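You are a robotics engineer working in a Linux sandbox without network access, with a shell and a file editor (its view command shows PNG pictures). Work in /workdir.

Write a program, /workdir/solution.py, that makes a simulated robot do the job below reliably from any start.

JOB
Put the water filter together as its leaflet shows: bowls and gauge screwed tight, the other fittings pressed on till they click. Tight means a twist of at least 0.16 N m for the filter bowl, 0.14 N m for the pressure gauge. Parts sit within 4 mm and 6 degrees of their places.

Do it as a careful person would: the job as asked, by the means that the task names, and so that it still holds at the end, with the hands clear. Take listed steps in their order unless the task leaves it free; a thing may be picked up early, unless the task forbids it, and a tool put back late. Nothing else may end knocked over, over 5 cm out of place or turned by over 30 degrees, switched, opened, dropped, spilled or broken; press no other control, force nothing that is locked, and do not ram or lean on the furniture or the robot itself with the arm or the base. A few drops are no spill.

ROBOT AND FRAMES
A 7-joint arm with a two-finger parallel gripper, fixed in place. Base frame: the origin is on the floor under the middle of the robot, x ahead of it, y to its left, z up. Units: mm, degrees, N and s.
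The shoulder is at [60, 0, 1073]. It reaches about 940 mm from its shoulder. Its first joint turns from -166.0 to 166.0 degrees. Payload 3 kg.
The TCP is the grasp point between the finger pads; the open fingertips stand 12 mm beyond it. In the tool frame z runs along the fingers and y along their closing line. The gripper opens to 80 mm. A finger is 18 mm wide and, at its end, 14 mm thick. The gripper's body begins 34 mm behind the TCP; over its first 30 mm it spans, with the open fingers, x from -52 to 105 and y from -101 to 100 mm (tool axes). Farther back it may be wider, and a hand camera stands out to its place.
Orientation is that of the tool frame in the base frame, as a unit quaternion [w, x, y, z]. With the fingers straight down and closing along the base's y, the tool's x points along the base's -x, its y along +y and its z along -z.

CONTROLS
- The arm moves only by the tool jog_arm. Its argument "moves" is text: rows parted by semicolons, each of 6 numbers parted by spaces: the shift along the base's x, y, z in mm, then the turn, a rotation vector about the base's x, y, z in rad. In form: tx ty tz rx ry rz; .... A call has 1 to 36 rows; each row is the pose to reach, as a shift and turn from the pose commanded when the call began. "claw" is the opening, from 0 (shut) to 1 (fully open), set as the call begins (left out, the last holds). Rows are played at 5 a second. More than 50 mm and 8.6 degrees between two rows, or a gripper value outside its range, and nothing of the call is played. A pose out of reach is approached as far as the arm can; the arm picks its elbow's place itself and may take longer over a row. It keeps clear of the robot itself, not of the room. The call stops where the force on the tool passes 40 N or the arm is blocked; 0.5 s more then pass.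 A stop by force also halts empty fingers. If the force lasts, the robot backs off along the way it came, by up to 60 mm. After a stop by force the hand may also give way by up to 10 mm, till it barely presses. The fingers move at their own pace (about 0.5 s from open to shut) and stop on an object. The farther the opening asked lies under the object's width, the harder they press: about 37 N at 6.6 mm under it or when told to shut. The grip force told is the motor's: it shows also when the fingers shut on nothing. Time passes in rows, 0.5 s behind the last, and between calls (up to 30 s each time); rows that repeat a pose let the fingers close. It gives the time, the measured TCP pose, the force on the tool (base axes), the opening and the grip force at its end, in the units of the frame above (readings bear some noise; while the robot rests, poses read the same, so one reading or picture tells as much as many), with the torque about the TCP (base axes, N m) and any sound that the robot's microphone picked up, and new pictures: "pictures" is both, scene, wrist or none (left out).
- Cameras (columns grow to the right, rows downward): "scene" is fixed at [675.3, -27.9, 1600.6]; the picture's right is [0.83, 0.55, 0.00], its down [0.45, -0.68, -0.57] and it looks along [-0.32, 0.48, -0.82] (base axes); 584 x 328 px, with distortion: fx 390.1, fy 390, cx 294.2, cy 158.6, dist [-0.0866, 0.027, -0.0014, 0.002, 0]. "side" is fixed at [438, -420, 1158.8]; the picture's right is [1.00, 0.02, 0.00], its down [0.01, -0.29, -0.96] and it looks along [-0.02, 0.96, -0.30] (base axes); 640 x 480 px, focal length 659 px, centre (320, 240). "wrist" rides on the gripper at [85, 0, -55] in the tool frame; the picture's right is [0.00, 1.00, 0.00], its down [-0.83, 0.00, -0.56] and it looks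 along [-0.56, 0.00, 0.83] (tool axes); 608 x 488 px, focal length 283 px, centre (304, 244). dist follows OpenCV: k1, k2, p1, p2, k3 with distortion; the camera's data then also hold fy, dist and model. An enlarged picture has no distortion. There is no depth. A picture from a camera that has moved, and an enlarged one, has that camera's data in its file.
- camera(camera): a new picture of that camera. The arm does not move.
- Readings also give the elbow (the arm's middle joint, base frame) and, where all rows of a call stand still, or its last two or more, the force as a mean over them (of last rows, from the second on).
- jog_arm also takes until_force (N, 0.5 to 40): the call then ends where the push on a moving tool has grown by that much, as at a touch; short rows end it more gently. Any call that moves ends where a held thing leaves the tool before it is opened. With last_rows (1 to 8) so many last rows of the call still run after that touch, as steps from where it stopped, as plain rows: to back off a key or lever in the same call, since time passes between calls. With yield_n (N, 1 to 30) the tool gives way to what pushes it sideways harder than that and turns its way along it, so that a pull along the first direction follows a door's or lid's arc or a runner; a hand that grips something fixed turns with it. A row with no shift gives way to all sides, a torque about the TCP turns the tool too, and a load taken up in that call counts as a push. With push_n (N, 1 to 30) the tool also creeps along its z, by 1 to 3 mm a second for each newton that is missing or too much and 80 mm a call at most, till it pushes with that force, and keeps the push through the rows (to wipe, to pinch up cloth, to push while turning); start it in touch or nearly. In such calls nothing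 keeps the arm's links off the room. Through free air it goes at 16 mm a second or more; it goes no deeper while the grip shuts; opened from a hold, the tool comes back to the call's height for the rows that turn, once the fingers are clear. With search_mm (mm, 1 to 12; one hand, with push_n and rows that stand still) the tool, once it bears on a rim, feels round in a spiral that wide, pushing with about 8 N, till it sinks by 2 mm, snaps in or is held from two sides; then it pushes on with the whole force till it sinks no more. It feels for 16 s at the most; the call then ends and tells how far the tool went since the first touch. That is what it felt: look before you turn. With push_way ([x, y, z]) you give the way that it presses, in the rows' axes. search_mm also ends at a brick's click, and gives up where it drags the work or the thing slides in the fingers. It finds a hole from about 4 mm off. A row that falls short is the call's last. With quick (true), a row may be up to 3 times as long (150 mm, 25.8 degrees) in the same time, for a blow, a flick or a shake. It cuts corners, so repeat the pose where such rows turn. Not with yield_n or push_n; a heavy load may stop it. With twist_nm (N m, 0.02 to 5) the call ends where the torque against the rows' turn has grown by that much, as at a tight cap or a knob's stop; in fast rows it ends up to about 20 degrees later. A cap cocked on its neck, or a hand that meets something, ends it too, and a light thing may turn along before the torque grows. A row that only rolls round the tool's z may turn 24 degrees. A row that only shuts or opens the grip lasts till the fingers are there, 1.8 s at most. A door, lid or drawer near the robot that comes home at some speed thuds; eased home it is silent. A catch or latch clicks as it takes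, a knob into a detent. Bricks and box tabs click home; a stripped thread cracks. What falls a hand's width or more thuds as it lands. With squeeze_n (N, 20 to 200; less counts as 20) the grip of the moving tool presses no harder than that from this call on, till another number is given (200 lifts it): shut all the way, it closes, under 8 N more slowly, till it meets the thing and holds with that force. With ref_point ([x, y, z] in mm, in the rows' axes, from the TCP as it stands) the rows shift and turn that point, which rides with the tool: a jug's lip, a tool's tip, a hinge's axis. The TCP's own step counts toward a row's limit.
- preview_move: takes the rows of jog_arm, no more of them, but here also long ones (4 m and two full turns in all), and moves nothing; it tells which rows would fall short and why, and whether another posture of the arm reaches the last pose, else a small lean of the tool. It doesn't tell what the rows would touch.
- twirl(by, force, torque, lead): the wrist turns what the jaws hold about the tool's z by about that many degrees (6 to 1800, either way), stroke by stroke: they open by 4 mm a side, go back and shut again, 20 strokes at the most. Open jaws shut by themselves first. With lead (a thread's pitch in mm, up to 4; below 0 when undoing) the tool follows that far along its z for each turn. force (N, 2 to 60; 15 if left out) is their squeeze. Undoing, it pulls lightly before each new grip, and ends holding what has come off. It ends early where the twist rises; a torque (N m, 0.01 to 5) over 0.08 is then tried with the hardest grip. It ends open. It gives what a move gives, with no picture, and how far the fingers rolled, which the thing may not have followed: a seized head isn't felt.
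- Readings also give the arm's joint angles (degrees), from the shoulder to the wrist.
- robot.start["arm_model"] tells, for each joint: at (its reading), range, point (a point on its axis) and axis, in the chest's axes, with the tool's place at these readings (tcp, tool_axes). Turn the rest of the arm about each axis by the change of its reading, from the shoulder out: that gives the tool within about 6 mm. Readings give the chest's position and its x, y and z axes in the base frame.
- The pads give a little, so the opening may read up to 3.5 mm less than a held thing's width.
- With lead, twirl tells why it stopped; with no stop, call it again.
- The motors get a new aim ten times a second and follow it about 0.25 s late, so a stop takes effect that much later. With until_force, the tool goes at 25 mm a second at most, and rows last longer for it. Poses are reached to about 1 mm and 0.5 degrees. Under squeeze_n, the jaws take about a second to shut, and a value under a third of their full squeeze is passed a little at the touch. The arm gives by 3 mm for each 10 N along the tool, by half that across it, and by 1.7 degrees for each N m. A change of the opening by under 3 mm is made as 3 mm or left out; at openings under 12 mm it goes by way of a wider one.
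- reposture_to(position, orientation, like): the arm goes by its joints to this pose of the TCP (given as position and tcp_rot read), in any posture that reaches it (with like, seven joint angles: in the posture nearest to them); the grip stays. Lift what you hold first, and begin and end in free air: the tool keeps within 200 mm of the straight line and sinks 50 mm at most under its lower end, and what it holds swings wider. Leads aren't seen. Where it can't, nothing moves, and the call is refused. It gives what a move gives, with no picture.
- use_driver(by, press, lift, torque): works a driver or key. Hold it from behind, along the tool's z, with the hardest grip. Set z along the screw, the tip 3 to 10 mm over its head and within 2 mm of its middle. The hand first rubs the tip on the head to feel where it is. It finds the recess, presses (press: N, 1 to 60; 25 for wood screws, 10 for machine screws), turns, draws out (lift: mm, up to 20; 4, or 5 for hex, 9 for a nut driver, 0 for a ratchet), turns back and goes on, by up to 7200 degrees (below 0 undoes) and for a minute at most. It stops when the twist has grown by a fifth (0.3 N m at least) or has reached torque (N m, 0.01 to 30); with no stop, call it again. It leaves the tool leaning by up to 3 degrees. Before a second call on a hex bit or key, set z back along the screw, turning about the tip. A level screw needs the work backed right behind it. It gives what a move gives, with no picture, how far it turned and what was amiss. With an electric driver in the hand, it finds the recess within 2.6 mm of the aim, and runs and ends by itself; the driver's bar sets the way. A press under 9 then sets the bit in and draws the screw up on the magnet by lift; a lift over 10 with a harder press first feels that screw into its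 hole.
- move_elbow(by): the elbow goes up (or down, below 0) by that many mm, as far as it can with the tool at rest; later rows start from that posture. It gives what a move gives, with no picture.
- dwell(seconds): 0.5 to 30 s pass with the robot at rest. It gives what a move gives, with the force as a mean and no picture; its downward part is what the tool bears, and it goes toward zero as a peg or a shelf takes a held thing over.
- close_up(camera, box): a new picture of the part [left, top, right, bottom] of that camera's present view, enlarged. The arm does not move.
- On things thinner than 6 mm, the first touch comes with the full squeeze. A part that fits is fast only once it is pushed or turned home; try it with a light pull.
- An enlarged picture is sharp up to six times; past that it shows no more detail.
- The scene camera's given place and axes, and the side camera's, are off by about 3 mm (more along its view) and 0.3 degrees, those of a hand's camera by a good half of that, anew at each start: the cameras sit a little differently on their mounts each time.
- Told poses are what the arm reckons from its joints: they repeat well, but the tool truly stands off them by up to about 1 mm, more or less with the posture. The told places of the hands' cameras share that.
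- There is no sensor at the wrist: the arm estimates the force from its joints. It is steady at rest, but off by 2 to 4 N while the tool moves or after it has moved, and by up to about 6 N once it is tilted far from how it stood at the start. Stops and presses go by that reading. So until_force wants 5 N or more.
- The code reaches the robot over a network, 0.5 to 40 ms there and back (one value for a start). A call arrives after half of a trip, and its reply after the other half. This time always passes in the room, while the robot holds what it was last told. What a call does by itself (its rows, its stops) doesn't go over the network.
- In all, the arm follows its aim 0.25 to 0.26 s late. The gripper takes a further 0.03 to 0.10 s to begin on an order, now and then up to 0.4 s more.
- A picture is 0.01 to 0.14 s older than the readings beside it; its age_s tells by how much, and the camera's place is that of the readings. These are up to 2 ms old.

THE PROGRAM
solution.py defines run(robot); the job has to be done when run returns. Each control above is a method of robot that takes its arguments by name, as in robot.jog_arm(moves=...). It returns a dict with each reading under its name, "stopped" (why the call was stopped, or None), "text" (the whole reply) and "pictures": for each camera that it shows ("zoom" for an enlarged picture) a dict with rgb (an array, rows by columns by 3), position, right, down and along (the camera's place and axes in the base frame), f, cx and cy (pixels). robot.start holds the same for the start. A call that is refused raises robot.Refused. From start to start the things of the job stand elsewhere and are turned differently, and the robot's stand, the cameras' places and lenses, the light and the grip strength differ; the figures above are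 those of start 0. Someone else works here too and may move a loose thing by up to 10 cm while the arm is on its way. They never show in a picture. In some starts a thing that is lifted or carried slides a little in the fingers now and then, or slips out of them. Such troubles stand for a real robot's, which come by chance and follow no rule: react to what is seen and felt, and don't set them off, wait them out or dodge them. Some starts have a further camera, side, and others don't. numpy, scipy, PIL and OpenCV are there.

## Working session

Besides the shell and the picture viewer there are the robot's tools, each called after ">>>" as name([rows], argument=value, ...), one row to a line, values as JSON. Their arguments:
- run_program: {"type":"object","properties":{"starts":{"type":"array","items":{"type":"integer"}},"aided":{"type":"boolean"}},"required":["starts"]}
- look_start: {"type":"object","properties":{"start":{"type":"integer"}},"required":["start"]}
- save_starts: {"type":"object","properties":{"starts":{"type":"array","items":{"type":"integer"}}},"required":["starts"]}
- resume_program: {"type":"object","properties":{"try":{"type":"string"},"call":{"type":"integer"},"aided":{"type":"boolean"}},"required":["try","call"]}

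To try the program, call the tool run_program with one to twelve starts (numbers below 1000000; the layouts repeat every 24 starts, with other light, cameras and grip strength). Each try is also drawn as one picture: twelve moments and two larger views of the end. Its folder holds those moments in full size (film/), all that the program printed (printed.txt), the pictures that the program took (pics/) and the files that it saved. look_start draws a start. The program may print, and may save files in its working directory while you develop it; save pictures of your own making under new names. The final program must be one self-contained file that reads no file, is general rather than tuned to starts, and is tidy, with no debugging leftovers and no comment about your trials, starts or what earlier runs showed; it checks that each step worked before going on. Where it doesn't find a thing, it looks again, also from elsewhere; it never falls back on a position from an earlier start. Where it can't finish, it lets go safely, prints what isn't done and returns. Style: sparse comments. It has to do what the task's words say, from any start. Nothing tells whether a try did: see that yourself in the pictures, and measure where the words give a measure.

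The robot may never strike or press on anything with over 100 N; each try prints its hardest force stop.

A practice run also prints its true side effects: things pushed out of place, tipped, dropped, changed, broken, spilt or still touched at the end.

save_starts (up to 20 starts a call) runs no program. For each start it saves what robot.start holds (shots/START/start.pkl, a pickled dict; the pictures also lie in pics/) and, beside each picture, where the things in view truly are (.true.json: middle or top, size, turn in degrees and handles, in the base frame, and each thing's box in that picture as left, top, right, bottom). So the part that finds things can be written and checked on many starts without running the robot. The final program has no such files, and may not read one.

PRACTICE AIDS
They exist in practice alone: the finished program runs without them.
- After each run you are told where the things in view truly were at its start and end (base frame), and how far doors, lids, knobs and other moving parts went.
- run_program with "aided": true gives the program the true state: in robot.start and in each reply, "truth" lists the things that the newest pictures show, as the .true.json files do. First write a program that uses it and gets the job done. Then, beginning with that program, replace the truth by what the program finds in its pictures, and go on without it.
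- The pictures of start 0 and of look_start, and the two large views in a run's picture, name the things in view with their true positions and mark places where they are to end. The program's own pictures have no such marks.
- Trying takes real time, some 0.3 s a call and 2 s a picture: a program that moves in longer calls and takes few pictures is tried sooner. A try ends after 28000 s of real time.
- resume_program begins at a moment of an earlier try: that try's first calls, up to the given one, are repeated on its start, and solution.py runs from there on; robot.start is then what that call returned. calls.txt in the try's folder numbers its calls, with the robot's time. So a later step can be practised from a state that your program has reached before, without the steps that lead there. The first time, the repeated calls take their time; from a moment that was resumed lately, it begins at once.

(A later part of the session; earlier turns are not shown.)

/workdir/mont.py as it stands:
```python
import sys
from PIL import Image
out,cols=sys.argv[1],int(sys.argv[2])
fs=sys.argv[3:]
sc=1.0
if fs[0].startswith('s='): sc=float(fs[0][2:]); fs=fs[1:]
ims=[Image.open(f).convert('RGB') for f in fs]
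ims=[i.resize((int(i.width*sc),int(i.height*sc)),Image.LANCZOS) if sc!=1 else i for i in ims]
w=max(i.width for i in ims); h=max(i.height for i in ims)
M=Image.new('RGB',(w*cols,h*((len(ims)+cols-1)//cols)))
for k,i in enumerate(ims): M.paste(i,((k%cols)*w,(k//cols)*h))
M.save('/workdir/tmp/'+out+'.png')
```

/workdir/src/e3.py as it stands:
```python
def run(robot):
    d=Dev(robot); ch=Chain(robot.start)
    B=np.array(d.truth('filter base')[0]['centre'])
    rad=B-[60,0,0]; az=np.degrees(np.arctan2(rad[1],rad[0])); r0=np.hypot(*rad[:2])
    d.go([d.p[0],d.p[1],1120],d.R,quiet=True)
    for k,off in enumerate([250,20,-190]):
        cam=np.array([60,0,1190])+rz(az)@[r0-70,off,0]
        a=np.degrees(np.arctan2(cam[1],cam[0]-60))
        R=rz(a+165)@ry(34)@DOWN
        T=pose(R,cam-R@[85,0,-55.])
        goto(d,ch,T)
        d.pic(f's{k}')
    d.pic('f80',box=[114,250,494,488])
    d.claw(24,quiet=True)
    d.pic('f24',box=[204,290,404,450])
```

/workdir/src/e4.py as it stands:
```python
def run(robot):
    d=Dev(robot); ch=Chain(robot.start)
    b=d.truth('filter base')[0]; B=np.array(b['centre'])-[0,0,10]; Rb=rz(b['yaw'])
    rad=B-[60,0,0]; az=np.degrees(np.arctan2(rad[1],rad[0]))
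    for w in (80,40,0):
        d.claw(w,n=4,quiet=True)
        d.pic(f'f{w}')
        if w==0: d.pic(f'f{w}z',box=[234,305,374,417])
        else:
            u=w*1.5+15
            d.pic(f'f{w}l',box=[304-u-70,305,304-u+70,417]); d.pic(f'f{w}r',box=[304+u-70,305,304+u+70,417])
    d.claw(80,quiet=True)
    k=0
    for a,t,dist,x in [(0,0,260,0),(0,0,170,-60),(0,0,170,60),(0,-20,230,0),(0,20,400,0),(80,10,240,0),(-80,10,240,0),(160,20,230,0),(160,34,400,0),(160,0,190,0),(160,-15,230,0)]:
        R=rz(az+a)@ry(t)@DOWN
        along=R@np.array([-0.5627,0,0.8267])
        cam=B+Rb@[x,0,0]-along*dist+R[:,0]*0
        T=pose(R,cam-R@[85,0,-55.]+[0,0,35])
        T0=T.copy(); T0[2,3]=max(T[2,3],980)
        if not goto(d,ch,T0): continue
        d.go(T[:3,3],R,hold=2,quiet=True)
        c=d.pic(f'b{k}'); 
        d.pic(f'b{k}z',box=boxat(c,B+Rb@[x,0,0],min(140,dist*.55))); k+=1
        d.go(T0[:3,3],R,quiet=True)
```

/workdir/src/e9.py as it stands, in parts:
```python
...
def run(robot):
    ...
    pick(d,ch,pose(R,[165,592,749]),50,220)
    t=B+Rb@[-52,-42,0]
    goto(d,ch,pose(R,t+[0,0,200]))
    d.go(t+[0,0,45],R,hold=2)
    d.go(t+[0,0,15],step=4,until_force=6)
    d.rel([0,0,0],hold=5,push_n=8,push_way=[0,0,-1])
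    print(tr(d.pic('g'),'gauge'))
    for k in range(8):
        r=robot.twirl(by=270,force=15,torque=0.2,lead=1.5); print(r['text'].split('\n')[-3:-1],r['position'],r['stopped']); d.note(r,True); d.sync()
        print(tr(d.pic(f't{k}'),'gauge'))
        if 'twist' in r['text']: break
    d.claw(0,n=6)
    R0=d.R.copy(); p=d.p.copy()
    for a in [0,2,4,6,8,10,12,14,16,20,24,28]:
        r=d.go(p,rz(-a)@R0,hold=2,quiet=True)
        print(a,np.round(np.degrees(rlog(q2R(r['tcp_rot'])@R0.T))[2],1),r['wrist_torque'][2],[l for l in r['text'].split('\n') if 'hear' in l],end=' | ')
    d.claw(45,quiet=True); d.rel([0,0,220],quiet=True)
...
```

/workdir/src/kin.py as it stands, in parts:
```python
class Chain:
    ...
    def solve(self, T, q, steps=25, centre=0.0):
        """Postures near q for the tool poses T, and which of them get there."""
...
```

View /workdir/tmp/v.png

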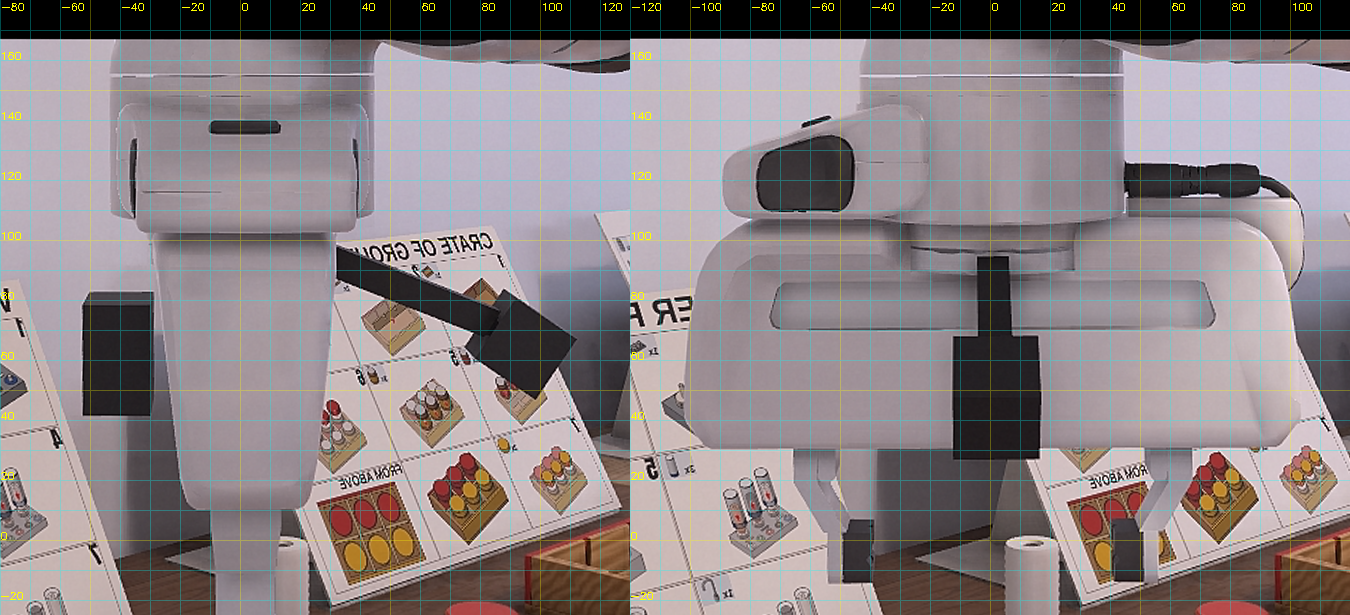

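```bash
cd /workdir; mkdir -p prog; cat > prog/a_geo.py <<'E'
"""Puts the water filter together, finding everything with the wrist camera.

Lengths are in mm. A pose is a 4x4 matrix; a part's frame lies in the middle of
its open end, with z along its axis.
"""
from dataclasses import dataclass, field

import cv2
import numpy as np
from scipy.spatial.transform import Rotation

TABLE = 730.0
X, Y, Z = np.eye(3)
inv = np.linalg.inv
norm = np.linalg.norm


# ---------------------------------------------------------------- geometry

def unit(v):
    return v / (norm(v, axis=-1, keepdims=True) + 1e-12)


def rotation(vector):
    return Rotation.from_rotvec(vector).as_matrix()


def rotvec(R):
    return Rotation.from_matrix(R).as_rotvec()


def pose(R, p):
    R, p = np.asarray(R, float), np.asarray(p, float)
    T = np.zeros(np.broadcast_shapes(R.shape[:-2], p.shape[:-1]) + (4, 4))
    T[..., :3, :3], T[..., :3, 3], T[..., 3, 3] = R, p, 1
    return T


def shift(x=0.0, y=0.0, z=0.0):
    return pose(np.eye(3), np.stack(np.broadcast_arrays(x, y, z), -1))


def turn(axis, degrees):
    return pose(rotation(np.radians(degrees)[..., None] * axis), np.zeros(3))


def apply(T, points):
    return np.asarray(points, float) @ np.swapaxes(T[..., :3, :3], -1, -2) + (
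        T[:3, 3] if T.ndim == 2 else T[..., None, :3, 3])


def angle(a, b):
    return np.degrees(np.arccos(np.clip(np.sum(unit(a) * unit(b), -1), -1, 1)))


def tool_pose(reading):
    w, x, y, z = reading["tcp_rot"]
    return pose(Rotation.from_quat([x, y, z, w]).as_matrix(), reading["position"])


DOWN = turn(Y, 180)


@dataclass(eq=False)
class Solid:
    """A box, or a cylinder along its z."""
    frame: np.ndarray
    half: np.ndarray
    is_round: bool = False
    colour: str = None
    rims: bool = True

    def moved(self, T):
        return Solid(T @ self.frame, self.half, self.is_round, self.colour, self.rims)

    def entry(self, origins, ways):
        """How far along each ray the solid begins; inf for a miss."""
        R = self.frame[:3, :3]
        o, d = (origins - self.frame[:3, 3]) @ R / self.half, ways @ R / self.half + 1e-12
        o, d = np.broadcast_arrays(o, d)
        near, far = (-np.sign(d) - o) / d, (np.sign(d) - o) / d
        if self.is_round:
            a, b, c = ((u[..., :2] * v[..., :2]).sum(-1) for u, v in ((d, d), (o, d), (o, o)))
            square = b * b - a * (c - 1)
            root = np.sqrt(np.abs(square)) * np.sign(square)
            near[..., :2], far[..., :2] = ((-b - root) / a)[..., None], ((-b + root) / a)[..., None]
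        near, far = near.max(-1), far.min(-1)
        return np.where((near < far) & (far > 0), near, np.inf)

    def surface(self, step):
        sides = [np.linspace(-1, 1, int(2 * h / step) + 2) for h in self.half]
        grid = np.stack(np.meshgrid(*sides), -1).reshape(-1, 3)
        grid = grid[np.abs(grid).max(1) > 0.999]
        if self.is_round:
            grid[:, :2] = unit(grid[:, :2]) * np.abs(grid[:, :2]).max(1, keepdims=True)
        return apply(self.frame, grid * self.half)


def rod(radius, start, end, colour=None, rims=True):
    start, end = np.array(start, float), np.array(end, float)
    z = unit(end - start)
    x = unit(np.cross(z, X if abs(z[1]) > 0.9 else Y))
    frame = pose(np.stack([x, np.cross(z, x), z], 1), (start + end) / 2)
    return Solid(frame, np.array([radius, radius, norm(end - start) / 2]), True, colour, rims)


def post(radius, low, high, colour=None, x=0, y=0):
    return rod(radius, (x, y, low), (x, y, high), colour)


def block(low, high):
    low, high = np.array(low, float), np.array(high, float)
    return Solid(shift(*(low + high) / 2), np.abs(high - low) / 2)


def border(block_, colour):
    """The edges of a block's top, each as start, end, outward way and the colour inside."""
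    corners = apply(block_.frame, block_.half * [(-1, -1, 1), (1, -1, 1), (1, 1, 1), (-1, 1, 1)])
    return [(a, b, unit(np.cross(b - a, block_.frame[:3, 2])), colour)
            for a, b in zip(corners, np.roll(corners, -1, 0))]


E
cat > prog/b_things.py <<'E'
# ---------------------------------------------------------------- the things

@dataclass(eq=False)
class Kind:
    """A thing's shape. Its first solid is the one that it is spotted by."""
    name: str
    solids: list
    rests: list
    count: int = 1
    edges: list = field(default_factory=list)
    is_round: bool = True
    reversible: bool = False
    slack: float = 3.0
    headings: int = 24
    width: float = 0.0
    grips: tuple = ()


@dataclass(eq=False)
class Thing:
    kind: Kind
    pose: np.ndarray

    @property
    def solids(self):
        return [solid.moved(self.pose) for solid in self.kind.solids]

    @property
    def middle(self):
        return apply(self.pose, self.kind.solids[0].frame[:3, 3])


UPRIGHT = np.eye(4)


def round_part(name, radius, height, solids, grips, count=1, reversible=False):
    rests = [UPRIGHT, shift(z=radius) @ turn(Y, 90)] + [shift(z=height) @ DOWN] * (not reversible)
    return Kind(name, solids, rests, count, reversible=reversible, width=2 * radius, grips=grips)


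def cartridge(name, colour):
    return round_part(name, 19, 95, [post(19, 0, 95, colour)], (81, 70, 48), reversible=True)


def fitting(name, radius, height, colour, *more):
    solids = [post(radius, 0, height, colour), post(6.5, -0.2, 0.2, "dark"), *more]
    return round_part(name, radius, height, solids, (max(height - 10, 14), max(height - 7, 17)))


SEAL = round_part("seal", 15, 12, [post(15, 0, 12, "red")], (6, 10, 14), count=3, reversible=True)
SEDIMENT = cartridge("sediment cartridge", "white")
CARBON = cartridge("carbon cartridge", "black")
CERAMIC = cartridge("ceramic cartridge", "orange")
BOWL = round_part("filter bowl", 28.5, 132, [post(29, 0, 18, "blue"), post(28.2, 18, 132, "clear")],
                  (120, 112, 100, 66), count=3)
GAUGE = fitting("pressure gauge", 15, 28, "black", post(13, 27.8, 28.3, "white"))
KNOB = fitting("tap knob", 15, 24, "green")
CAP = fitting("drain cap", 11, 20, "red")
ELBOW = Kind("inlet elbow", [post(12, 0, 32, "blue"), rod(5.5, (8, 0, 23), (26, 0, 23), "blue")],
             [shift(z=12) @ turn(Y, 17) @ turn(X, side) for side in (90, -90)] + [UPRIGHT],
             is_round=False, width=38, grips=(23,))
ARCH = [(33 - 33 * np.cos(a), 0, 108 + 33 * np.sin(a)) for a in np.radians(np.arange(0, 181, 30))]
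SPOUT_PATH = [(0, 0, 30), *ARCH, (66, 0, 97)]
SPOUT = Kind("spout", [post(12, 0, 30, "steel")]
             + [rod(5, a, b, "steel", rims=False) for a, b in zip(SPOUT_PATH, SPOUT_PATH[1:])],
             [shift(z=11)] + [shift(z=12) @ turn(X, side) for side in (93, -93)],
             is_round=False, headings=48, width=10, grips=(118,))
HOLDER = Kind("spout holder", [block((-30, -33, 0), (85, 33, 11)), post(6, 11, 25)], [UPRIGHT])

DECK, NECK, FRONT_ROW, BACK_ROW = 32.0, 48.0, -42.0, 26.0
STUBS = {"green": 52, "red": 0, "blue": -104, "black": -52, "white": 104}
POSTS = {"white": -85, "black": 0, "orange": 85}
BASE = Kind(
    "filter base",
    [post(16.4, DECK, DECK + 0.5, colour, x, FRONT_ROW) for colour, x in STUBS.items()]
    + [post(6.2, DECK, DECK + 14, None, x, FRONT_ROW) for x in STUBS.values()]
    + [post(24.25, DECK, NECK - 1.5, "white", x, BACK_ROW) for x in POSTS.values()]
    + [post(6.5, DECK, 80, None, x, BACK_ROW) for x in POSTS.values()]
    + [block((-127, -67, 0), (127, 67, DECK))],
    [UPRIGHT], is_round=False, slack=6, headings=90, width=48.5, grips=(NECK + 2,),
    edges=[edge for colour, x in POSTS.items()
           for edge in border(block((x - 20, -16.2, DECK), (x + 20, -7.2, DECK + 0.5)), colour)])

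SHEET = block((-210, 0, -3), (210, 297, 0)).moved(shift(z=2) @ turn(X, 63))
LEAFLET = Kind("leaflet", [SHEET, block((-210, 20, 0), (210, 193, 25))], [UPRIGHT], 2,
               border(SHEET, "white"), is_round=False, slack=10, headings=90)
LIDS = [Kind("jar lid", [post(27.5, 0, 16, colour)], [UPRIGHT], 8) for colour in ("red", "yellow")]


def fingers(opening):
    """Solids that cover the two fingers, in the tool's frame."""
    pad = block((-9, 0, -7), (9, 14, 12))
    shank = block((-10.5, -7, -12), (10.5, 7, 10)).moved(shift(y=13, z=-13) @ turn(X, 35))
    root = block((-11, 8, -34), (11, 27, -18))
    return [solid.moved(turn(Z, side) @ shift(y=opening / 2)) for side in (0, 180) for solid in (pad, shank, root)]


HAND = [block((-21, -102, -55), (21, 102, -34)), block((-26, -102, -78), (26, 102, -55)),
        block((-31, -96, -105), (31, 96, -78)), block((-52, -17, -82), (-29, 17, -40)),
        block((-15, -15, -12), (15, 15, 12)).moved(shift(93, 0, -66) @ turn(Y, -34)),
        rod(7, (30, 0, -93), (84, 0, -71)), post(45, -165, -105), block((-40, -90, -146), (40, -30, -106))]


E
cat > prog/c_vision.py <<'E'
# ---------------------------------------------------------------- vision

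# Bounds on log(red/green), log(blue/green) and the brightest channel.
COLOURS = {
    "red": ((0.68, 2.5), (-0.35, 0.3), (35, 256)),
    "orange": ((0.38, 0.8), (-1.0, -0.38), (70, 256)),
    "yellow": ((0.0, 0.38), (-2.5, -0.65), (80, 256)),
    "green": ((-2.0, -0.35), (-0.9, -0.1), (25, 256)),
    "blue": ((-1.2, -0.2), (0.33, 1.3), (35, 256)),
    "black": ((-0.15, 0.1), (-0.08, 0.3), (1, 85)),
    "white": ((-0.1, 0.12), (-0.08, 0.2), (125, 256)),
    "steel": ((-0.12, 0.14), (-0.08, 0.22), (40, 256)),
    "clear": ((-0.25, 0.1), (-0.04, 0.35), (55, 256)),
    "dark": ((-3, 3), (-3, 3), (1, 50)),
}
RESTING = (30, 30, 0.05, 0.02, 0.02, 30)


def shades(rgb):
    logs = np.log(rgb + 4)
    return np.stack([logs[..., 0] - logs[..., 1], logs[..., 2] - logs[..., 1], 0.4 * logs.max(-1)], -1)


def limits(colour):
    red, blue, bright = COLOURS[colour]
    return np.array([red, blue, 0.4 * np.log(np.add(bright, 4))], np.float32).T


def likeness(shade, bounds):
    beyond = np.maximum(bounds[..., 0, :] - shade, shade - bounds[..., 1, :]).max(-1)
    return np.clip(1 - beyond / 0.1, 0, 1)


class View:
    """A picture, with its camera and the fingers that stand in it."""

    def __init__(self, picture, tool, opening, offset):
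        self.rgb = cv2.GaussianBlur(np.asarray(picture["rgb"], np.float32), (0, 0), 0.6)
        self.axes = np.array([picture["right"], picture["down"], picture["along"]], float)
        self.eye = np.array(picture["position"], float) + tool[:3, :3] @ offset
        self.f, self.centre = picture["f"], np.array([picture["cx"], picture["cy"]]) - 0.5
        self.size = np.array(self.rgb.shape[1::-1])
        self.tool = tool
        self.fingers = [Solid(tool @ s.frame, s.half + 1.5) for s in fingers(opening)]

    def project(self, points):
        local = (points - self.eye) @ self.axes.T
        depth = np.maximum(local[..., 2], 1)
        return self.centre + self.f * local[..., :2] / depth[..., None], depth

    def rays(self, pixels):
        return unit((pixels - self.centre) / self.f @ self.axes[:2] + self.axes[2])

    def within(self, pixels):
        return ((pixels > 3) & (pixels < self.size - 4)).all(-1)

    def sample(self, pixels):
        flat = np.clip(pixels, -1, self.size).astype(np.float32).reshape(-1, 2)
        rows = np.resize(flat, (len(flat) // 1000 + 1, 1000, 2))
        rgb = cv2.remap(self.rgb, rows, None, cv2.INTER_LINEAR, borderMode=cv2.BORDER_REPLICATE)
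        return rgb.reshape(-1, 3)[:len(flat)].reshape(pixels.shape[:-1] + (3,))


def outline(kind, poses, eye, n):
    """Points on the outline as seen from the eye, their outward ways, lengths and colours."""
    eye = apply(inv(poses), eye[None])
    steps = (np.arange(n) + 0.5) / n * 2 - 1
    pieces = []
    for solid in kind.solids:
        if not solid.colour:
            continue
        radius, _, half = solid.half
        axis, middle = solid.frame[:3, 2], solid.frame[:3, 3]
        height = ((eye - middle) @ axis)[..., None]
        aside = eye - middle - height * axis + 1e-6 * solid.frame[:3, 0]
        front = unit(aside)
        side = np.cross(axis, front)
        limb = np.arccos(np.minimum(1, radius / norm(aside, axis=-1, keepdims=True)))
        for end in (-1, 1):
            out = np.cos(limb) * front + end * np.sin(limb) * side
            if half > 1:
                pieces.append((middle + radius * out + half * steps[:, None] * axis, axis, out,
                               2 * half / n * (limb > 0), solid.colour))
            if solid.rims:
                facing = end * height > half
                arc = np.where(facing, np.pi - limb, limb)
                around = arc * steps[:, None] + np.pi * facing
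                out = np.cos(around) * front + np.sin(around) * side
                along = np.cross(axis, out)
                point = middle + radius * out + end * half * axis
                away = radius * out + end * half * axis
                pieces.append((point, along, away, 2 * arc * radius / n, solid.colour))
    for start, end, out, colour in kind.edges:
        pieces.append(((start + end) / 2 + steps[:, None] * (end - start) / 2, unit(end - start), out,
                       norm(end - start) / n, colour))
    points, along, out, length = (
        np.concatenate([np.broadcast_to(piece[k], (len(poses), n, 3)) for piece in pieces], 1) for k in range(4))
    across = np.cross(along, unit(points - eye))
    length = length[..., 0] * norm(across, axis=-1)
    across = unit(across) * np.sign((across * out).sum(-1, keepdims=True))
    colours = np.repeat([piece[4] for piece in pieces], n)
    return apply(poses, points), across @ poses[:, :3, :3].transpose(0, 2, 1), length, colours


def bounds_of(colours):
    names, index = np.unique(colours, return_inverse=True)
    return np.array([limits(name) for name in names])[index]


def agreement(view, points, outward, bounds, slack):
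    """How well each point lies between the thing's colour and another, from 0 to 1."""
    inner, outer = (shades(view.sample(view.project(points + side * slack * outward)[0])) for side in (-1, 1))
    contrast = np.minimum(1, norm(inner - outer, axis=-1) / 0.16)
    return likeness(inner, bounds) * contrast * (1 - 0.35 * likeness(outer, bounds))


def seen_outline(kind, T, view, others, n=20):
    """The part of the outline that nothing hides and that has no like colour behind it."""
    points, outward, length, colours = outline(kind, T[None], view.eye, n)
    points, outward, length = points[0], outward[0], length[0]
    pixels, depth = view.project(points)
    seen = view.within(pixels) & (length > 1e-3)
    beside = points + outward * np.maximum(0.8, 1.5 * depth / view.f)[:, None] - view.eye
    rays = np.stack([points - view.eye, beside])
    own = [solid.moved(T) for solid in kind.solids]
    for solid in own + others:
        middle = solid.frame[:3, 3] - view.eye
        if norm(np.cross(unit(beside), middle), axis=1).min() < norm(solid.half) + 3:
            entry = solid.entry(view.eye, rays)
            seen &= entry[0] > 1 - 1.2 / depth
            if solid not in own:
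                seen &= entry[1] > 1
            seen &= (entry[1] == np.inf) | (colours != solid.colour)
    return points[seen], outward[seen], length[seen], colours[seen]


def find_edges(view, points, outward, colours, reach):
    """For each point the plane through the eye and the nearest fitting edge, and its weight."""
    pixels, depth = view.project(points)
    rays = unit(points - view.eye)
    along = unit(view.project(points + 0.1 * np.cross(rays, outward))[0] - pixels)
    normal = along[:, ::-1] * [1, -1]
    normal *= np.sign((normal * (view.project(points + 0.1 * outward)[0] - pixels)).sum(1, keepdims=True))
    spread = np.maximum(reach * view.f / depth, 1.5)[:, None]
    span = int(min(1.6 * spread.max(), 60)) + 4
    steps = np.arange(-span, span + 1)
    profile = view.sample(pixels[:, None] + steps[:, None] * normal[:, None])
    like = likeness(shades(profile), bounds_of(colours)[:, None])
    change = norm(profile[:, 3:-1] - profile[:, 1:-3], axis=-1) / (profile[:, 2:-2].max(-1) + 40)
    slope = norm(profile[:, 3:-1] - profile[:, 1:-3], axis=-1)
    merit = np.minimum(change, 0.15 + 0.2 * change) * (0.1 + like[:, :-4]) * (1 - 0.6 * like[:, 4:])
    merit[:, 1:-1] *= (slope[:, 1:-1] >= slope[:, :-2]) & (slope[:, 1:-1] >= slope[:, 2:])
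    merit *= np.exp(-(steps[2:-2] / spread) ** 2)
    best = merit[:, 1:-1].argmax(1) + 1
    rows = np.arange(len(best))
    before, at, after = (slope[rows, best + k] for k in (-1, 0, 1))
    offset = steps[best + 2] + np.clip(0.5 * (after - before) / (2 * at - before - after + 1e-6), -0.5, 0.5)
    found = pixels + offset[:, None] * normal
    planes = unit(np.cross(view.rays(found), view.rays(found + along)))
    return planes, np.minimum(1, merit[rows, best] / 0.1)


def fit(kind, T, views, others, reach, spread=RESTING, frame=None):
    """Moves the pose onto the edges in the views, by about `spread` (mm, degrees) in `frame`."""
    if frame is None:
        frame = shift(*Thing(kind, T).middle)
    stiffness = np.diag(1 / (np.array(spread) * np.repeat([1, np.pi / 180], 3)) ** 2)
    local, move = inv(frame) @ T, np.zeros(6)
    for scale in (1, 0.6, 0.3, 0.15):
        data = []
        for view in views:
            points, outward, length, colours = seen_outline(kind, T, view, others + view.fingers)
            if len(points):
                planes, weight = find_edges(view, points, outward, colours, reach * scale)
                pixel = view.project(points)[1] / view.f
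                data.append((apply(inv(T), points), planes @ frame[:3, :3], planes @ (view.eye - frame[:3, 3]),
                             pixel, weight * np.minimum(1, length / pixel / 3)))
        if not data:
            break
        points, planes, level, pixel, weight = map(np.concatenate, zip(*data))
        for _ in range(4):
            arms = apply(pose(rotation(move[3:]), np.zeros(3)) @ local, points)
            miss = level - ((arms + move[:3]) * planes).sum(1)
            J = np.hstack([planes, np.cross(arms, planes)])
            trust = weight / (1 + (miss / np.maximum(0.6 * pixel, reach * scale / 3)) ** 2) / (0.8 * pixel) ** 2
            move += np.linalg.solve(J.T * trust @ J + stiffness, J.T @ (trust * miss) - stiffness @ move)
        T = frame @ pose(rotation(move[3:]), move[:3]) @ local
    return T


def judge(kind, T, views, others):
    """How well the views bear the pose out (0 to 1), and the length of outline that they show."""
    good = total = 0.0
    for view in views:
        points, outward, length, colours = seen_outline(kind, T, view, others + view.fingers)
        if len(points):
            slack = np.maximum(1.2, 1.6 * view.project(points)[1] / view.f)[:, None]
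            good += length @ agreement(view, points, outward, bounds_of(colours), slack)
            total += length.sum()
    return good / (total + 10), total


def guesses(kind, rest, view, others, around):
    """Likely poses of a thing that rests this way, with a rough score for each."""
    key = kind.solids[0]
    anchor = key.frame[:3, 3] if key.colour else sum(kind.edges[0][:2]) / 2 - 6 * kind.edges[0][2]
    anchor = apply(rest, anchor)
    level = TABLE + anchor[2]
    pixel = max(view.eye[2] - level, 60) / view.f
    like = likeness(shades(view.rgb), limits(key.colour or kind.edges[0][3]))
    size = (key.half[0] if key.colour else 8) / pixel
    blob = cv2.GaussianBlur(like, (0, 0), 0.6 * size) - 0.8 * cv2.GaussianBlur(like, (0, 0), 1.8 * size)
    step = max(1, round(kind.slack / pixel))
    pixels = np.argwhere(blob[::step, ::step] > 0.06)[:, ::-1] * step
    rays = view.rays(pixels)
    distance = (level - view.eye[2]) / np.minimum(rays[:, 2], -1e-3)
    spots = view.eye + rays * distance[:, None]
    free = norm(spots[:, :2] - around[0], axis=1) < around[1]
    for solid in others + view.fingers:
        if solid.colour != "clear":
            free[free] = solid.entry(view.eye, rays[free]) > distance[free] + 8
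    spots = spots[free][np.argsort(-blob[pixels[free, 1], pixels[free, 0]])[:1200]]
    count = 1 if kind.is_round and abs(rest[2, 2]) > 0.9 else kind.headings
    turned = turn(Z, np.arange(count) * 360 / count) @ shift(*-anchor) @ rest
    poses = (shift(*spots.T)[:, None] @ turned).reshape(-1, 4, 4)
    scores = np.zeros(len(poses))
    alive = np.arange(len(poses))
    for n, keep in ((2, 1500), (8, 300)):
        for batch in np.array_split(alive, len(alive) // 4000 + 1):
            if len(batch):
                points, outward, length, colours = outline(kind, poses[batch], view.eye, n)
                good = agreement(view, points, outward, bounds_of(colours), kind.slack)
                length = length * (colours != "dark")
                scores[batch] = (good * length * view.within(view.project(points)[0])).sum(1) / length.sum(1)
        alive = alive[np.argsort(-scores[alive])[:keep]]
    return poses[alive], scores[alive]


def overlaps(thing, others):
    """Whether the thing would stand inside another."""
    core = np.array([apply(s.frame, [(0, 0, -0.6 * s.half[2]), (0, 0, 0), (0, 0, 0.6 * s.half[2])])
                     for s in thing.solids[:2]]).reshape(-1, 3)
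    grow = min(thing.kind.solids[0].half[0], 15) / 2
    return any((np.abs(apply(inv(s.frame), core)) < s.half * (0.8 if s.is_round else 1) + grow).all(1).any()
               for s in others)


def detect(kind, count, views, others, around, rests=None):
    """Up to `count` things of a kind that the views show within a circle, the surest first."""
    starts = []
    for rest in kind.rests if rests is None else rests:
        poses, scores = map(np.concatenate, zip(*(guesses(kind, rest, view, others, around) for view in views)))
        middles = apply(poses, kind.solids[0].frame[None, :3, 3])[:, 0]
        for _ in range(count + 3):
            if scores.max(initial=0) > 0.2:
                best = scores.argmax()
                starts.append(poses[best])
                alike = np.trace(poses[:, :3, :3] @ poses[best, :3, :3].T, axis1=1, axis2=2) > 2.5
                scores[alike & (norm(middles - middles[best], axis=1) < 4 * kind.slack)] = 0
    rated = []
    for T in starts:
        T = fit(kind, T, views, others, 2 * kind.slack)
        score, length = judge(kind, T, views, others)
        if score > 0.4:
            rated.append(((score - 0.35) * length, score, Thing(kind, T)))
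    found = []
    for _, score, thing in sorted(rated, key=lambda entry: -entry[0]):
        if len(found) < count and not overlaps(thing, others + [s for t in found for s in t.solids]):
            thing.score = score
            found.append(thing)
    return found


E
cat > vt.py <<'E'
import sys,time,pickle,glob,json
exec(''.join(open(f).read() for f in sorted(glob.glob('/workdir/prog/[a-c]_*.py'))))
from PIL import Image
np.set_printoptions(precision=2,suppress=True,linewidth=160)
def L(f): return pickle.load(open(f,'rb'))
def V(f,off=(0,0,0)):
    p=L(f); v=View(p,tool_pose({'tcp_rot':p['rot'],'position':p['tcp']}),p['width'],np.array(off,float)); v.p=p; return v
def draw(v,things,s=2,extra=()):
    im=cv2.resize(v.p['rgb'],None,fx=s,fy=s,interpolation=cv2.INTER_CUBIC)
    for t in things:
        oth=[x for o in things if o is not t for x in o.solids]+v.fingers
        P=seen_outline(t.kind,t.pose,v,oth)[0]
        for u in v.project(P)[0]: cv2.circle(im,(int((u[0]+.5)*s),int((u[1]+.5)*s)),1 if s>1.5 else 0,(0,255,0),-1)
    return im
def save(n,im): Image.fromarray(im).save('/workdir/tmp/'+n+'.png')
def yaw(T): return np.degrees(np.arctan2(T[1,0],T[0,0]))
E
cat > t1.py <<'E'
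exec(open('/workdir/vt.py').read())
s=int(sys.argv[1])
vs=[V(f'runs/010_start{s}/s{k}.pkl') for k in range(3)]
things=[]; around=(np.zeros(2),1100)
for k in [BASE,LEAFLET,*LIDS,SEDIMENT,CARBON,CERAMIC,BOWL,SPOUT,SEAL,GAUGE,KNOB,CAP,ELBOW]:
    t0=time.time()
    f=detect(k,k.count,vs,[x for t in things for x in t.solids],around)
    things+=f
    if k is BASE: around=(f[0].pose[:2,3],800)
    if k is LEAFLET: around=(around[0],520)
    print(k.name,f'{time.time()-t0:.1f}s',[(np.round(t.middle).tolist(),round(t.pose[2,2]),round(t.score,2)) for t in f])
save('v',np.hstack([draw(v,things,1.2) for v in vs[1:]]))
E
python3 t1.py 27
```

```text
filter base 2.2s [([472.0, 528.0, 762.0], 1, np.float64(0.69))]
leaflet 1.7s []
jar lid 0.5s [([237.0, 817.0, 738.0], 1, np.float64(0.97)), ([240.0, 942.0, 738.0], 1, np.float64(0.97)), ([112.0, 814.0, 738.0], 1, np.float64(0.94))]
jar lid 0.5s [([301.0, 881.0, 738.0], 1, np.float64(0.94)), ([176.0, 878.0, 738.0], 1, np.float64(0.91)), ([173.0, 753.0, 738.0], 1, np.float64(0.62))]
sediment cartridge 1.6s [([330.0, 542.0, 778.0], 1, np.float64(0.83))]
carbon cartridge 1.3s [([513.0, 765.0, 778.0], 1, np.float64(0.82))]
ceramic cartridge 0.7s [([240.0, 705.0, 778.0], 1, np.float64(0.93))]
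filter bowl 2.1s [([730.0, 488.0, 759.0], 0, np.float64(0.87)), ([643.0, 447.0, 759.0], 0, np.float64(0.74))]
spout 13.9s [([719.0, 632.0, 741.0], 0, np.float64(0.41))]
seal 1.1s [([354.0, 790.0, 736.0], 1, np.float64(0.97)), ([299.0, 667.0, 736.0], 1, np.float64(0.97)), ([292.0, 482.0, 736.0], 1, np.float64(0.84))]
pressure gauge 2.6s []
tap knob 1.0s [([354.0, 441.0, 742.0], 1, np.float64(0.89))]
drain cap 1.3s [([539.0, 416.0, 740.0], 1, np.float64(0.96))]
inlet elbow 1.9s [([255.0, 591.0, 742.0], 0, np.float64(0.79))]
```

```bash
cd /workdir; python3 - <<'E'
exec(open('/workdir/vt.py').read())
names=set()
for s in range(24):
    ts={}
    for c in ('scene','wrist','side'):
        try: t=json.load(open(f'shots/{s}/pics/000_{c}.true.json'))['things']
        except: continue
        for x in t: ts[(x['name'],tuple(x['centre']))]=x; names.add(x['name'])
    print(s,[(x['name'][:6],x['centre'],x['size'],x['yaw']) for x in ts.values() if 'leaf' in x['name']][:2])
    if s>5: break
print(names)
for s in range(24,36):
    for k in range(3):
        for x in L(f'runs/010_start{s}/s{k}.pkl')['truth']:
            if x['name'] not in names: names.add(x['name']); print(s,x)
E
python3 mont.py v 2 runs/010_start27/s1.png runs/010_start27/s2.png runs/003_start0/leaf.png
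```

```text
0 []
1 []
2 []
3 []
4 []
5 []
6 []
{'filter base', 'cartridge seal', 'filter bowl', 'carbon cartridge', 'tap knob', 'pressure gauge', 'filter spout', 'inlet elbow', 'sediment cartridge', 'ceramic cartridge', 'drain cap', 'jar lid', 'spout holder'}
```

View /workdir/tmp/v.png

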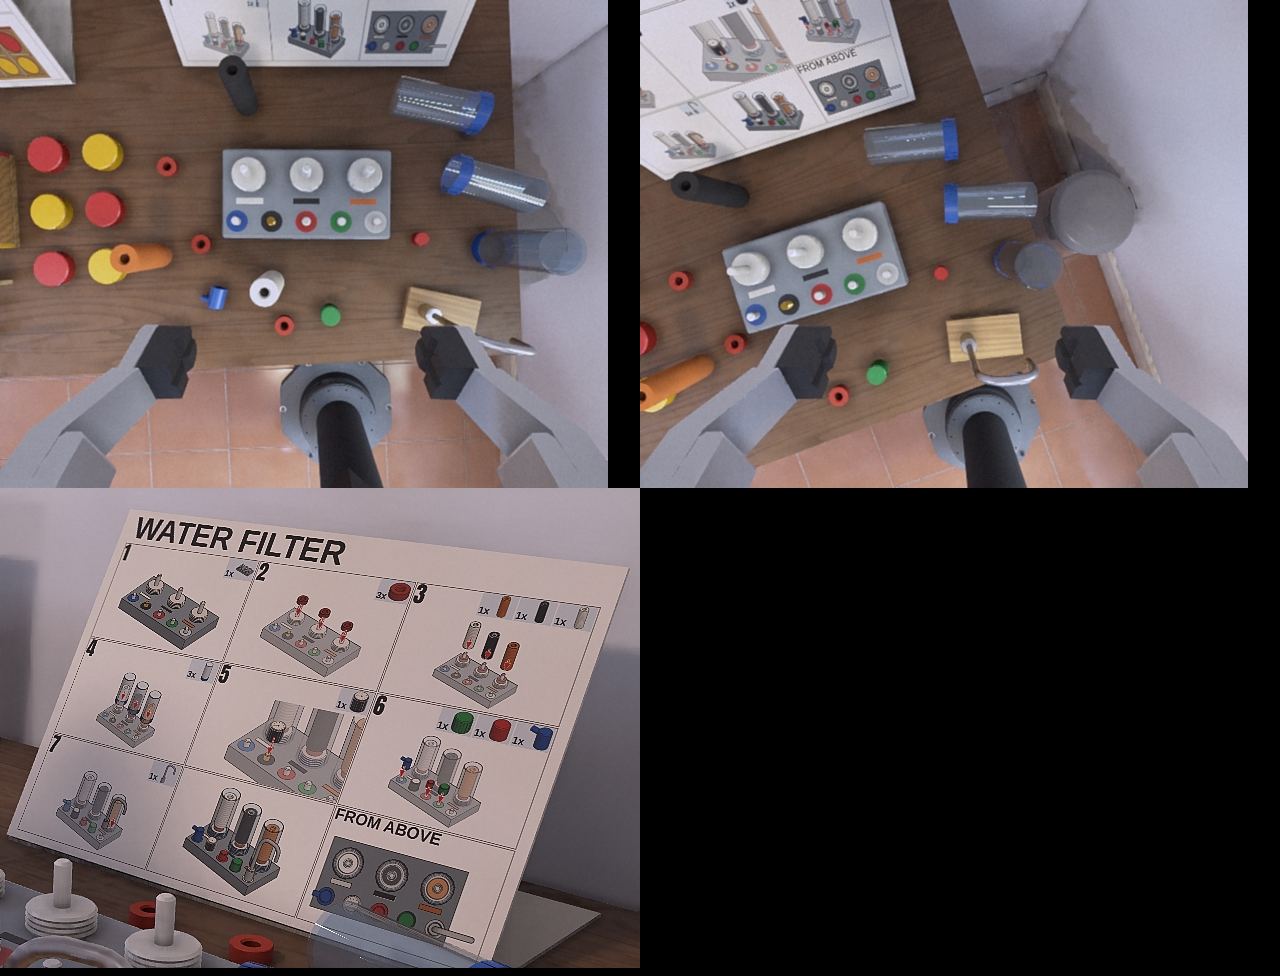

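```bash
cd /workdir; cat >> vt.py <<'E'
NAMES={'filter base':BASE,'cartridge seal':SEAL,'filter bowl':BOWL,'carbon cartridge':CARBON,'tap knob':KNOB,'pressure gauge':GAUGE,'filter spout':SPOUT,'inlet elbow':ELBOW,'sediment cartridge':SEDIMENT,'ceramic cartridge':CERAMIC,'drain cap':CAP}
def truths(vs):
    d={}
    for v in vs:
        for x in v.p['truth']: d[(x['name'],tuple(np.round(np.array(x['centre'])/3)))]=x
    return list(d.values())
def true_poses(x):
    k=NAMES[x['name']]; c=np.array(x['centre'],float); Rz=turn(Z,x['yaw'])
    if k is SPOUT: return [shift(*c)@Rz@shift(-29.5,0,-73.5)]
    if k is ELBOW:
        return [shift(c[0],c[1],TABLE)@Rz@r@shift(-7,0,-16) for r in k.rests[:2]] if x['tilt']>45 else [shift(*c)@Rz@shift(-7,0,-16)]
    if x['tilt']>45: return [shift(c[0],c[1],TABLE)@Rz@k.rests[1]@shift(z=-x['size'][2]/2)]
    return [shift(c[0],c[1],TABLE)@Rz]
E
cat > t2.py <<'E'
exec(open('/workdir/vt.py').read())
import collections
res=collections.defaultdict(list)
for s in range(24,36):
    vs=[V(f'runs/010_start{s}/s{k}.pkl') for k in range(3)]
    ts=[x for x in truths(vs) if x['name'] in NAMES]
    things=[Thing(NAMES[x['name']],true_poses(x)[0]) for x in ts]
    for x,t in zip(ts,things):
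        oth=[q for o in things if o is not t for q in o.solids]
        best=None
        for T0 in true_poses(x):
            T=fit(t.kind,T0,vs,oth,6); j=judge(t.kind,T,vs,oth)
            if best is None or j[0]>best[0][0]: best=(j,T,T0)
        j,T,T0=best; t.pose=T
        res[t.kind.name+('L' if x['tilt']>45 else '')].append((j[0],norm((T-T0)[:3,3]),(yaw(T)-yaw(T0)+180)%360-180))
    if s in (27,): save('v',np.hstack([draw(v,things,2)[100:800,500:] for v in vs[1:]]))
for k,r in res.items():
    r=np.array(r); print(f'{k:20s}',len(r),'score',np.sort(r[:,0])[:6],np.median(r[:,0]).round(2),'err',np.sort(r[:,1])[-3:],np.abs(r[:,2]).max().round(1))
E
python3 t2.py
```

```text
filter base          12 score [0.67 0.69 0.71 0.71 0.74 0.75] 0.75 err [2.45 3.02 3.76] 0.5
seal                 36 score [0.82 0.83 0.88 0.91 0.93 0.94] 0.96 err [3.91 4.52 4.73] 15.0
sediment cartridge   12 score [0.61 0.7  0.73 0.79 0.8  0.8 ] 0.81 err [2.21 3.17 4.21] 7.4
carbon cartridge     12 score [0.2  0.28 0.49 0.5  0.55 0.6 ] 0.7 err [2.95 3.   3.46] 17.3
ceramic cartridge    12 score [0.69 0.71 0.72 0.84 0.87 0.88] 0.89 err [2.37 2.63 3.09] 13.8
filter bowlL         34 score [0.03 0.05 0.24 0.25 0.35 0.36] 0.64 err [4.11 4.16 4.8 ] 179.9
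inlet elbowL         12 score [0.29 0.32 0.37 0.41 0.41 0.42] 0.43 err [7.88 8.49 9.47] 19.7
pressure gauge       12 score [0.36 0.41 0.41 0.41 0.42 0.44] 0.45 err [2.81 3.06 3.84] 17.4
drain cap            12 score [0.81 0.87 0.88 0.89 0.9  0.9 ] 0.9 err [3.25 3.41 3.88] 15.4
tap knob             12 score [0.56 0.78 0.79 0.82 0.88 0.89] 0.9 err [2.45 3.55 4.57] 10.9
spout                12 score [0.37 0.38 0.39 0.4  0.41 0.42] 0.43 err [2.39 2.74 3.72] 5.0
filter bowl          2 score [0.42 0.61] 0.51 err [3.68 4.54] 4.3
```

View /workdir/tmp/v.png

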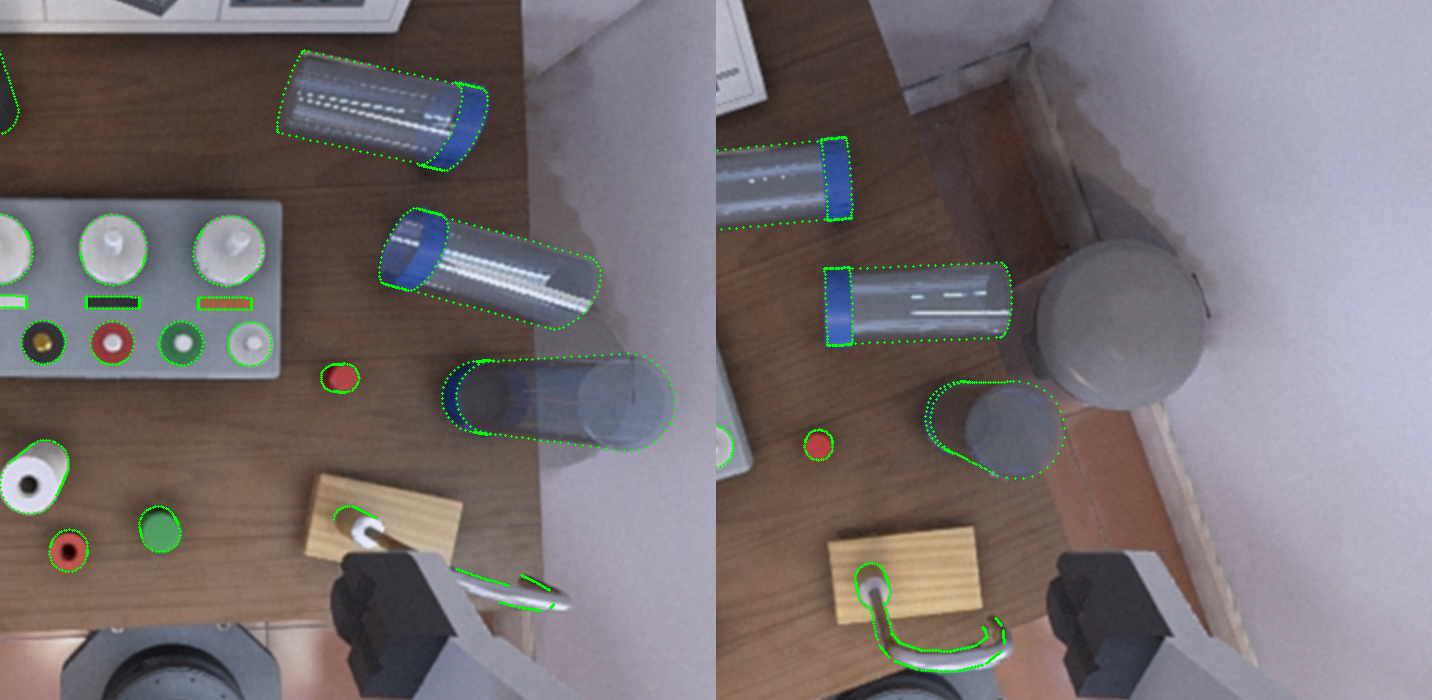

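```bash
cd /workdir; python3 mont.py v 3 s=0.75 runs/008_start0/f80.png runs/008_start0/f40.png runs/008_start0/f0.png runs/010_start27/f80.png runs/010_start27/f24.png runs/010_start30/f24.png; grep -n "box" src/e3.py src/e4.py | head; python3 - <<'E'
import pickle
for f in ('008_start0/f80','008_start0/f40','010_start27/f80','010_start27/f24'):
    p=pickle.load(open(f'/workdir/runs/{f}.pkl','rb')); print(p['rgb'].shape,p['f'],p['cx'],p['cy'],p['width'])
E
```

```text
src/e3.py:13:    d.pic('f80',box=[114,250,494,488])
src/e3.py:15:    d.pic('f24',box=[204,290,404,450])
src/e4.py:8:        if w==0: d.pic(f'f{w}z',box=[234,305,374,417])
src/e4.py:11:            d.pic(f'f{w}l',box=[304-u-70,305,304-u+70,417]); d.pic(f'f{w}r',box=[304+u-70,305,304+u+70,417])
src/e4.py:23:        d.pic(f'b{k}z',box=boxat(c,B+Rb@[x,0,0],min(140,dist*.55))); k+=1
(488, 608, 3) 282.8 304.0 244.0 80.0
(488, 608, 3) 282.8 304.0 244.0 40.0
(488, 608, 3) 452.5 304.0 97.6 79.9
(488, 608, 3) 859.8 304.0 -139.0 24.1
```

View /workdir/tmp/v.png

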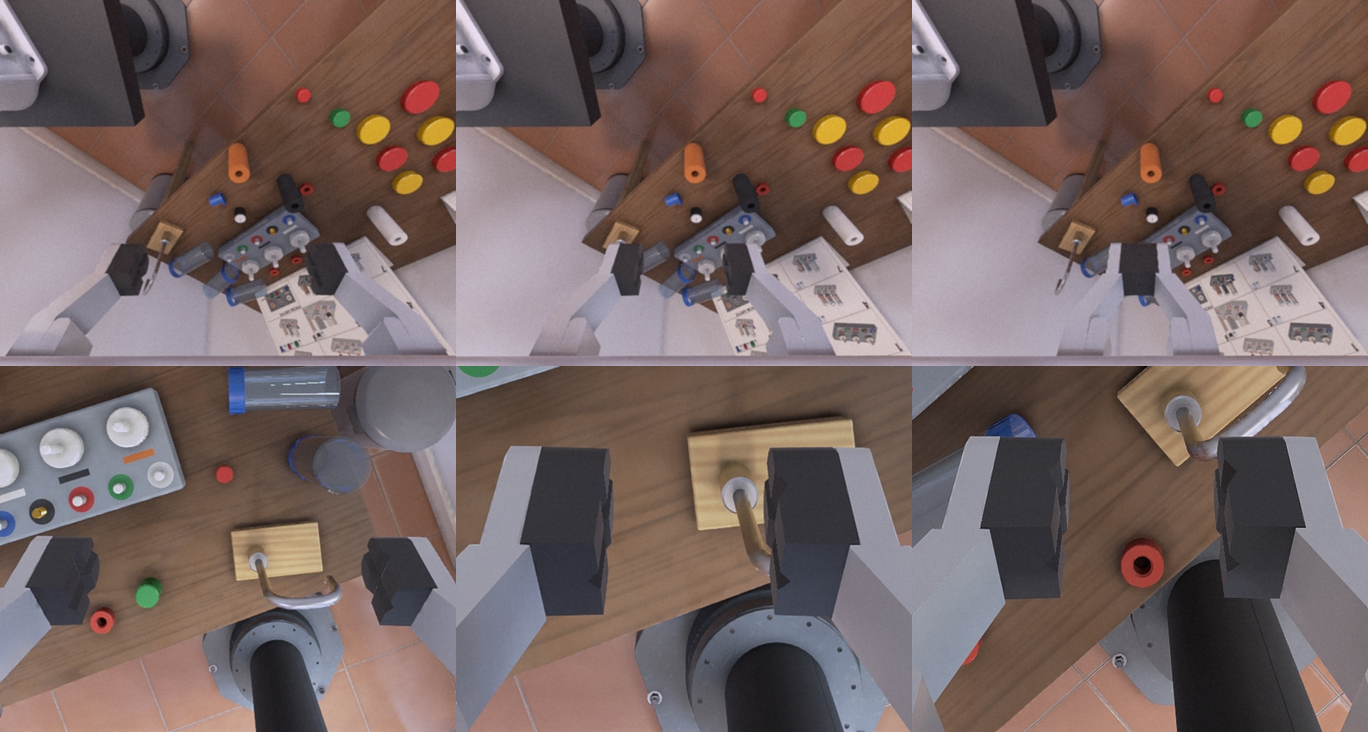

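```bash
cd /workdir; cat >> prog/c_vision.py <<'E'
def camera_offset(view, opening):
    """How far the camera stands off its told place (tool axes), from the edges of the pads."""
    lines = [((8.7, 9.5, -5), (8.7, 9.5, 6), Y), ((-7, 8.2, -6.2), (7, 8.2, -6.2), Y),
             ((8.7, 1.5, 9.3), (8.7, 7, 9.3), Z), ((-8.7, 1.5, -6.2), (-8.7, 7, -6.2), -X)]
    edges = [((np.array(a) + Y * opening / 2) * mirror, (np.array(b) + Y * opening / 2) * mirror, out * mirror, "pad")
             for a, b, out in lines for mirror in ((1, 1, 1), (1, -1, 1))]
    pads = Kind("pads", [], [], edges=edges)
    view.fingers = []
    T = view.tool
    for reach in (4, 1):
        T = fit(pads, T, [view], [], reach, (10, 10, 10, 0.01, 0.01, 0.01), T)
    return (inv(T) @ view.tool)[:3, 3], judge(pads, T, [view], [])[0]


E
sed -i 's|    "dark": ((-3, 3), (-3, 3), (1, 50)),|    "dark": ((-3, 3), (-3, 3), (1, 50)),\n    "pad": ((-0.15, 0.2), (-0.1, 0.35), (1, 100)),|' prog/c_vision.py
cat > t3.py <<'E'
exec(open('/workdir/vt.py').read())
A=np.array([[0,1,0],[-.8268,0,-.5625],[-.5625,0,.8268]])
ref={0:(.71,-1.05,-2.74),14:(.12,1.3,3.78),17:(-1.33,-1.35,4.21)}
for s in ref:
    print(s,ref[s])
    for f in sorted(glob.glob(f'runs/008_start{s}/f[84]0.pkl')):
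        v=V(f); o,j=camera_offset(v,v.p['width']); print('  ',f[-8:],A@o,round(j,2))
offs={}
for s in range(24,36):
    r=[]
    for n in ('f80','f24'):
        v=V(f'runs/010_start{s}/{n}.pkl'); o,j=camera_offset(v,v.p['width']); r.append(o); print(s,A@o,round(j,2),end='   ')
    print(A@(r[0]-r[1])); offs[s]=r[0]
pickle.dump(offs,open('tmp/offs.pkl','wb'))
E
python3 t3.py
```

```text
0 (0.71, -1.05, -2.74)
   /f40.pkl [ 0.79 -0.99 -3.12] 0.81
   /f80.pkl [ 0.68 -0.83 -2.73] 0.84
14 (0.12, 1.3, 3.78)
   /f40.pkl [-0.24  1.45  3.87] 0.84
   /f80.pkl [-0.21  1.53  4.19] 0.85
17 (-1.33, -1.35, 4.21)
   /f40.pkl [-0.55 -1.23  3.89] 0.82
   /f80.pkl [-0.51 -1.18  4.12] 0.82
24 [-0.14  1.13 -2.21] 0.81   24 [ 0.45  0.77 -2.79] 0.8   [-0.59  0.36  0.59]
25 [-2.67  1.46  1.19] 0.82   25 [-2.09  1.22  0.4 ] 0.77   [-0.58  0.24  0.8 ]
26 [ 0.92  1.9  -1.25] 0.85   26 [ 1.45  1.85 -1.39] 0.81   [-0.53  0.05  0.14]
27 [-1.2  -0.17  2.48] 0.83   27 [-1.26 -0.25  1.53] 0.83   [0.06 0.08 0.95]
28 [ 0.44 -0.37 -1.59] 0.83   28 [ 0.17 -0.96 -1.69] 0.84   [0.26 0.6  0.11]
29 [-0.16  1.18 -0.35] 0.78   29 [ 0.24  0.78 -1.04] 0.77   [-0.4   0.4   0.69]
30 [-0.19  1.02 -1.46] 0.79   30 [-0.29  0.96 -1.79] 0.76   [0.09 0.06 0.33]
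31 [ 2.31  2.01 -0.79] 0.84   31 [ 2.26  1.69 -1.15] 0.8   [0.04 0.32 0.36]
32 [0.04 1.23 0.91] 0.83   32 [0.9  0.9  0.55] 0.81   [-0.86  0.33  0.35]
33 [-0.51 -1.22 -3.35] 0.83   33 [-0.24 -1.2  -3.74] 0.81   [-0.27 -0.02  0.39]
34 [-0.06  0.62 -0.46] 0.82   34 [-0.01  0.61 -0.8 ] 0.76   [-0.05  0.    0.33]
35 [-0.42  0.27  1.61] 0.84   35 [-0.68  0.46  0.71] 0.8   [ 0.26 -0.2   0.9 ]
```

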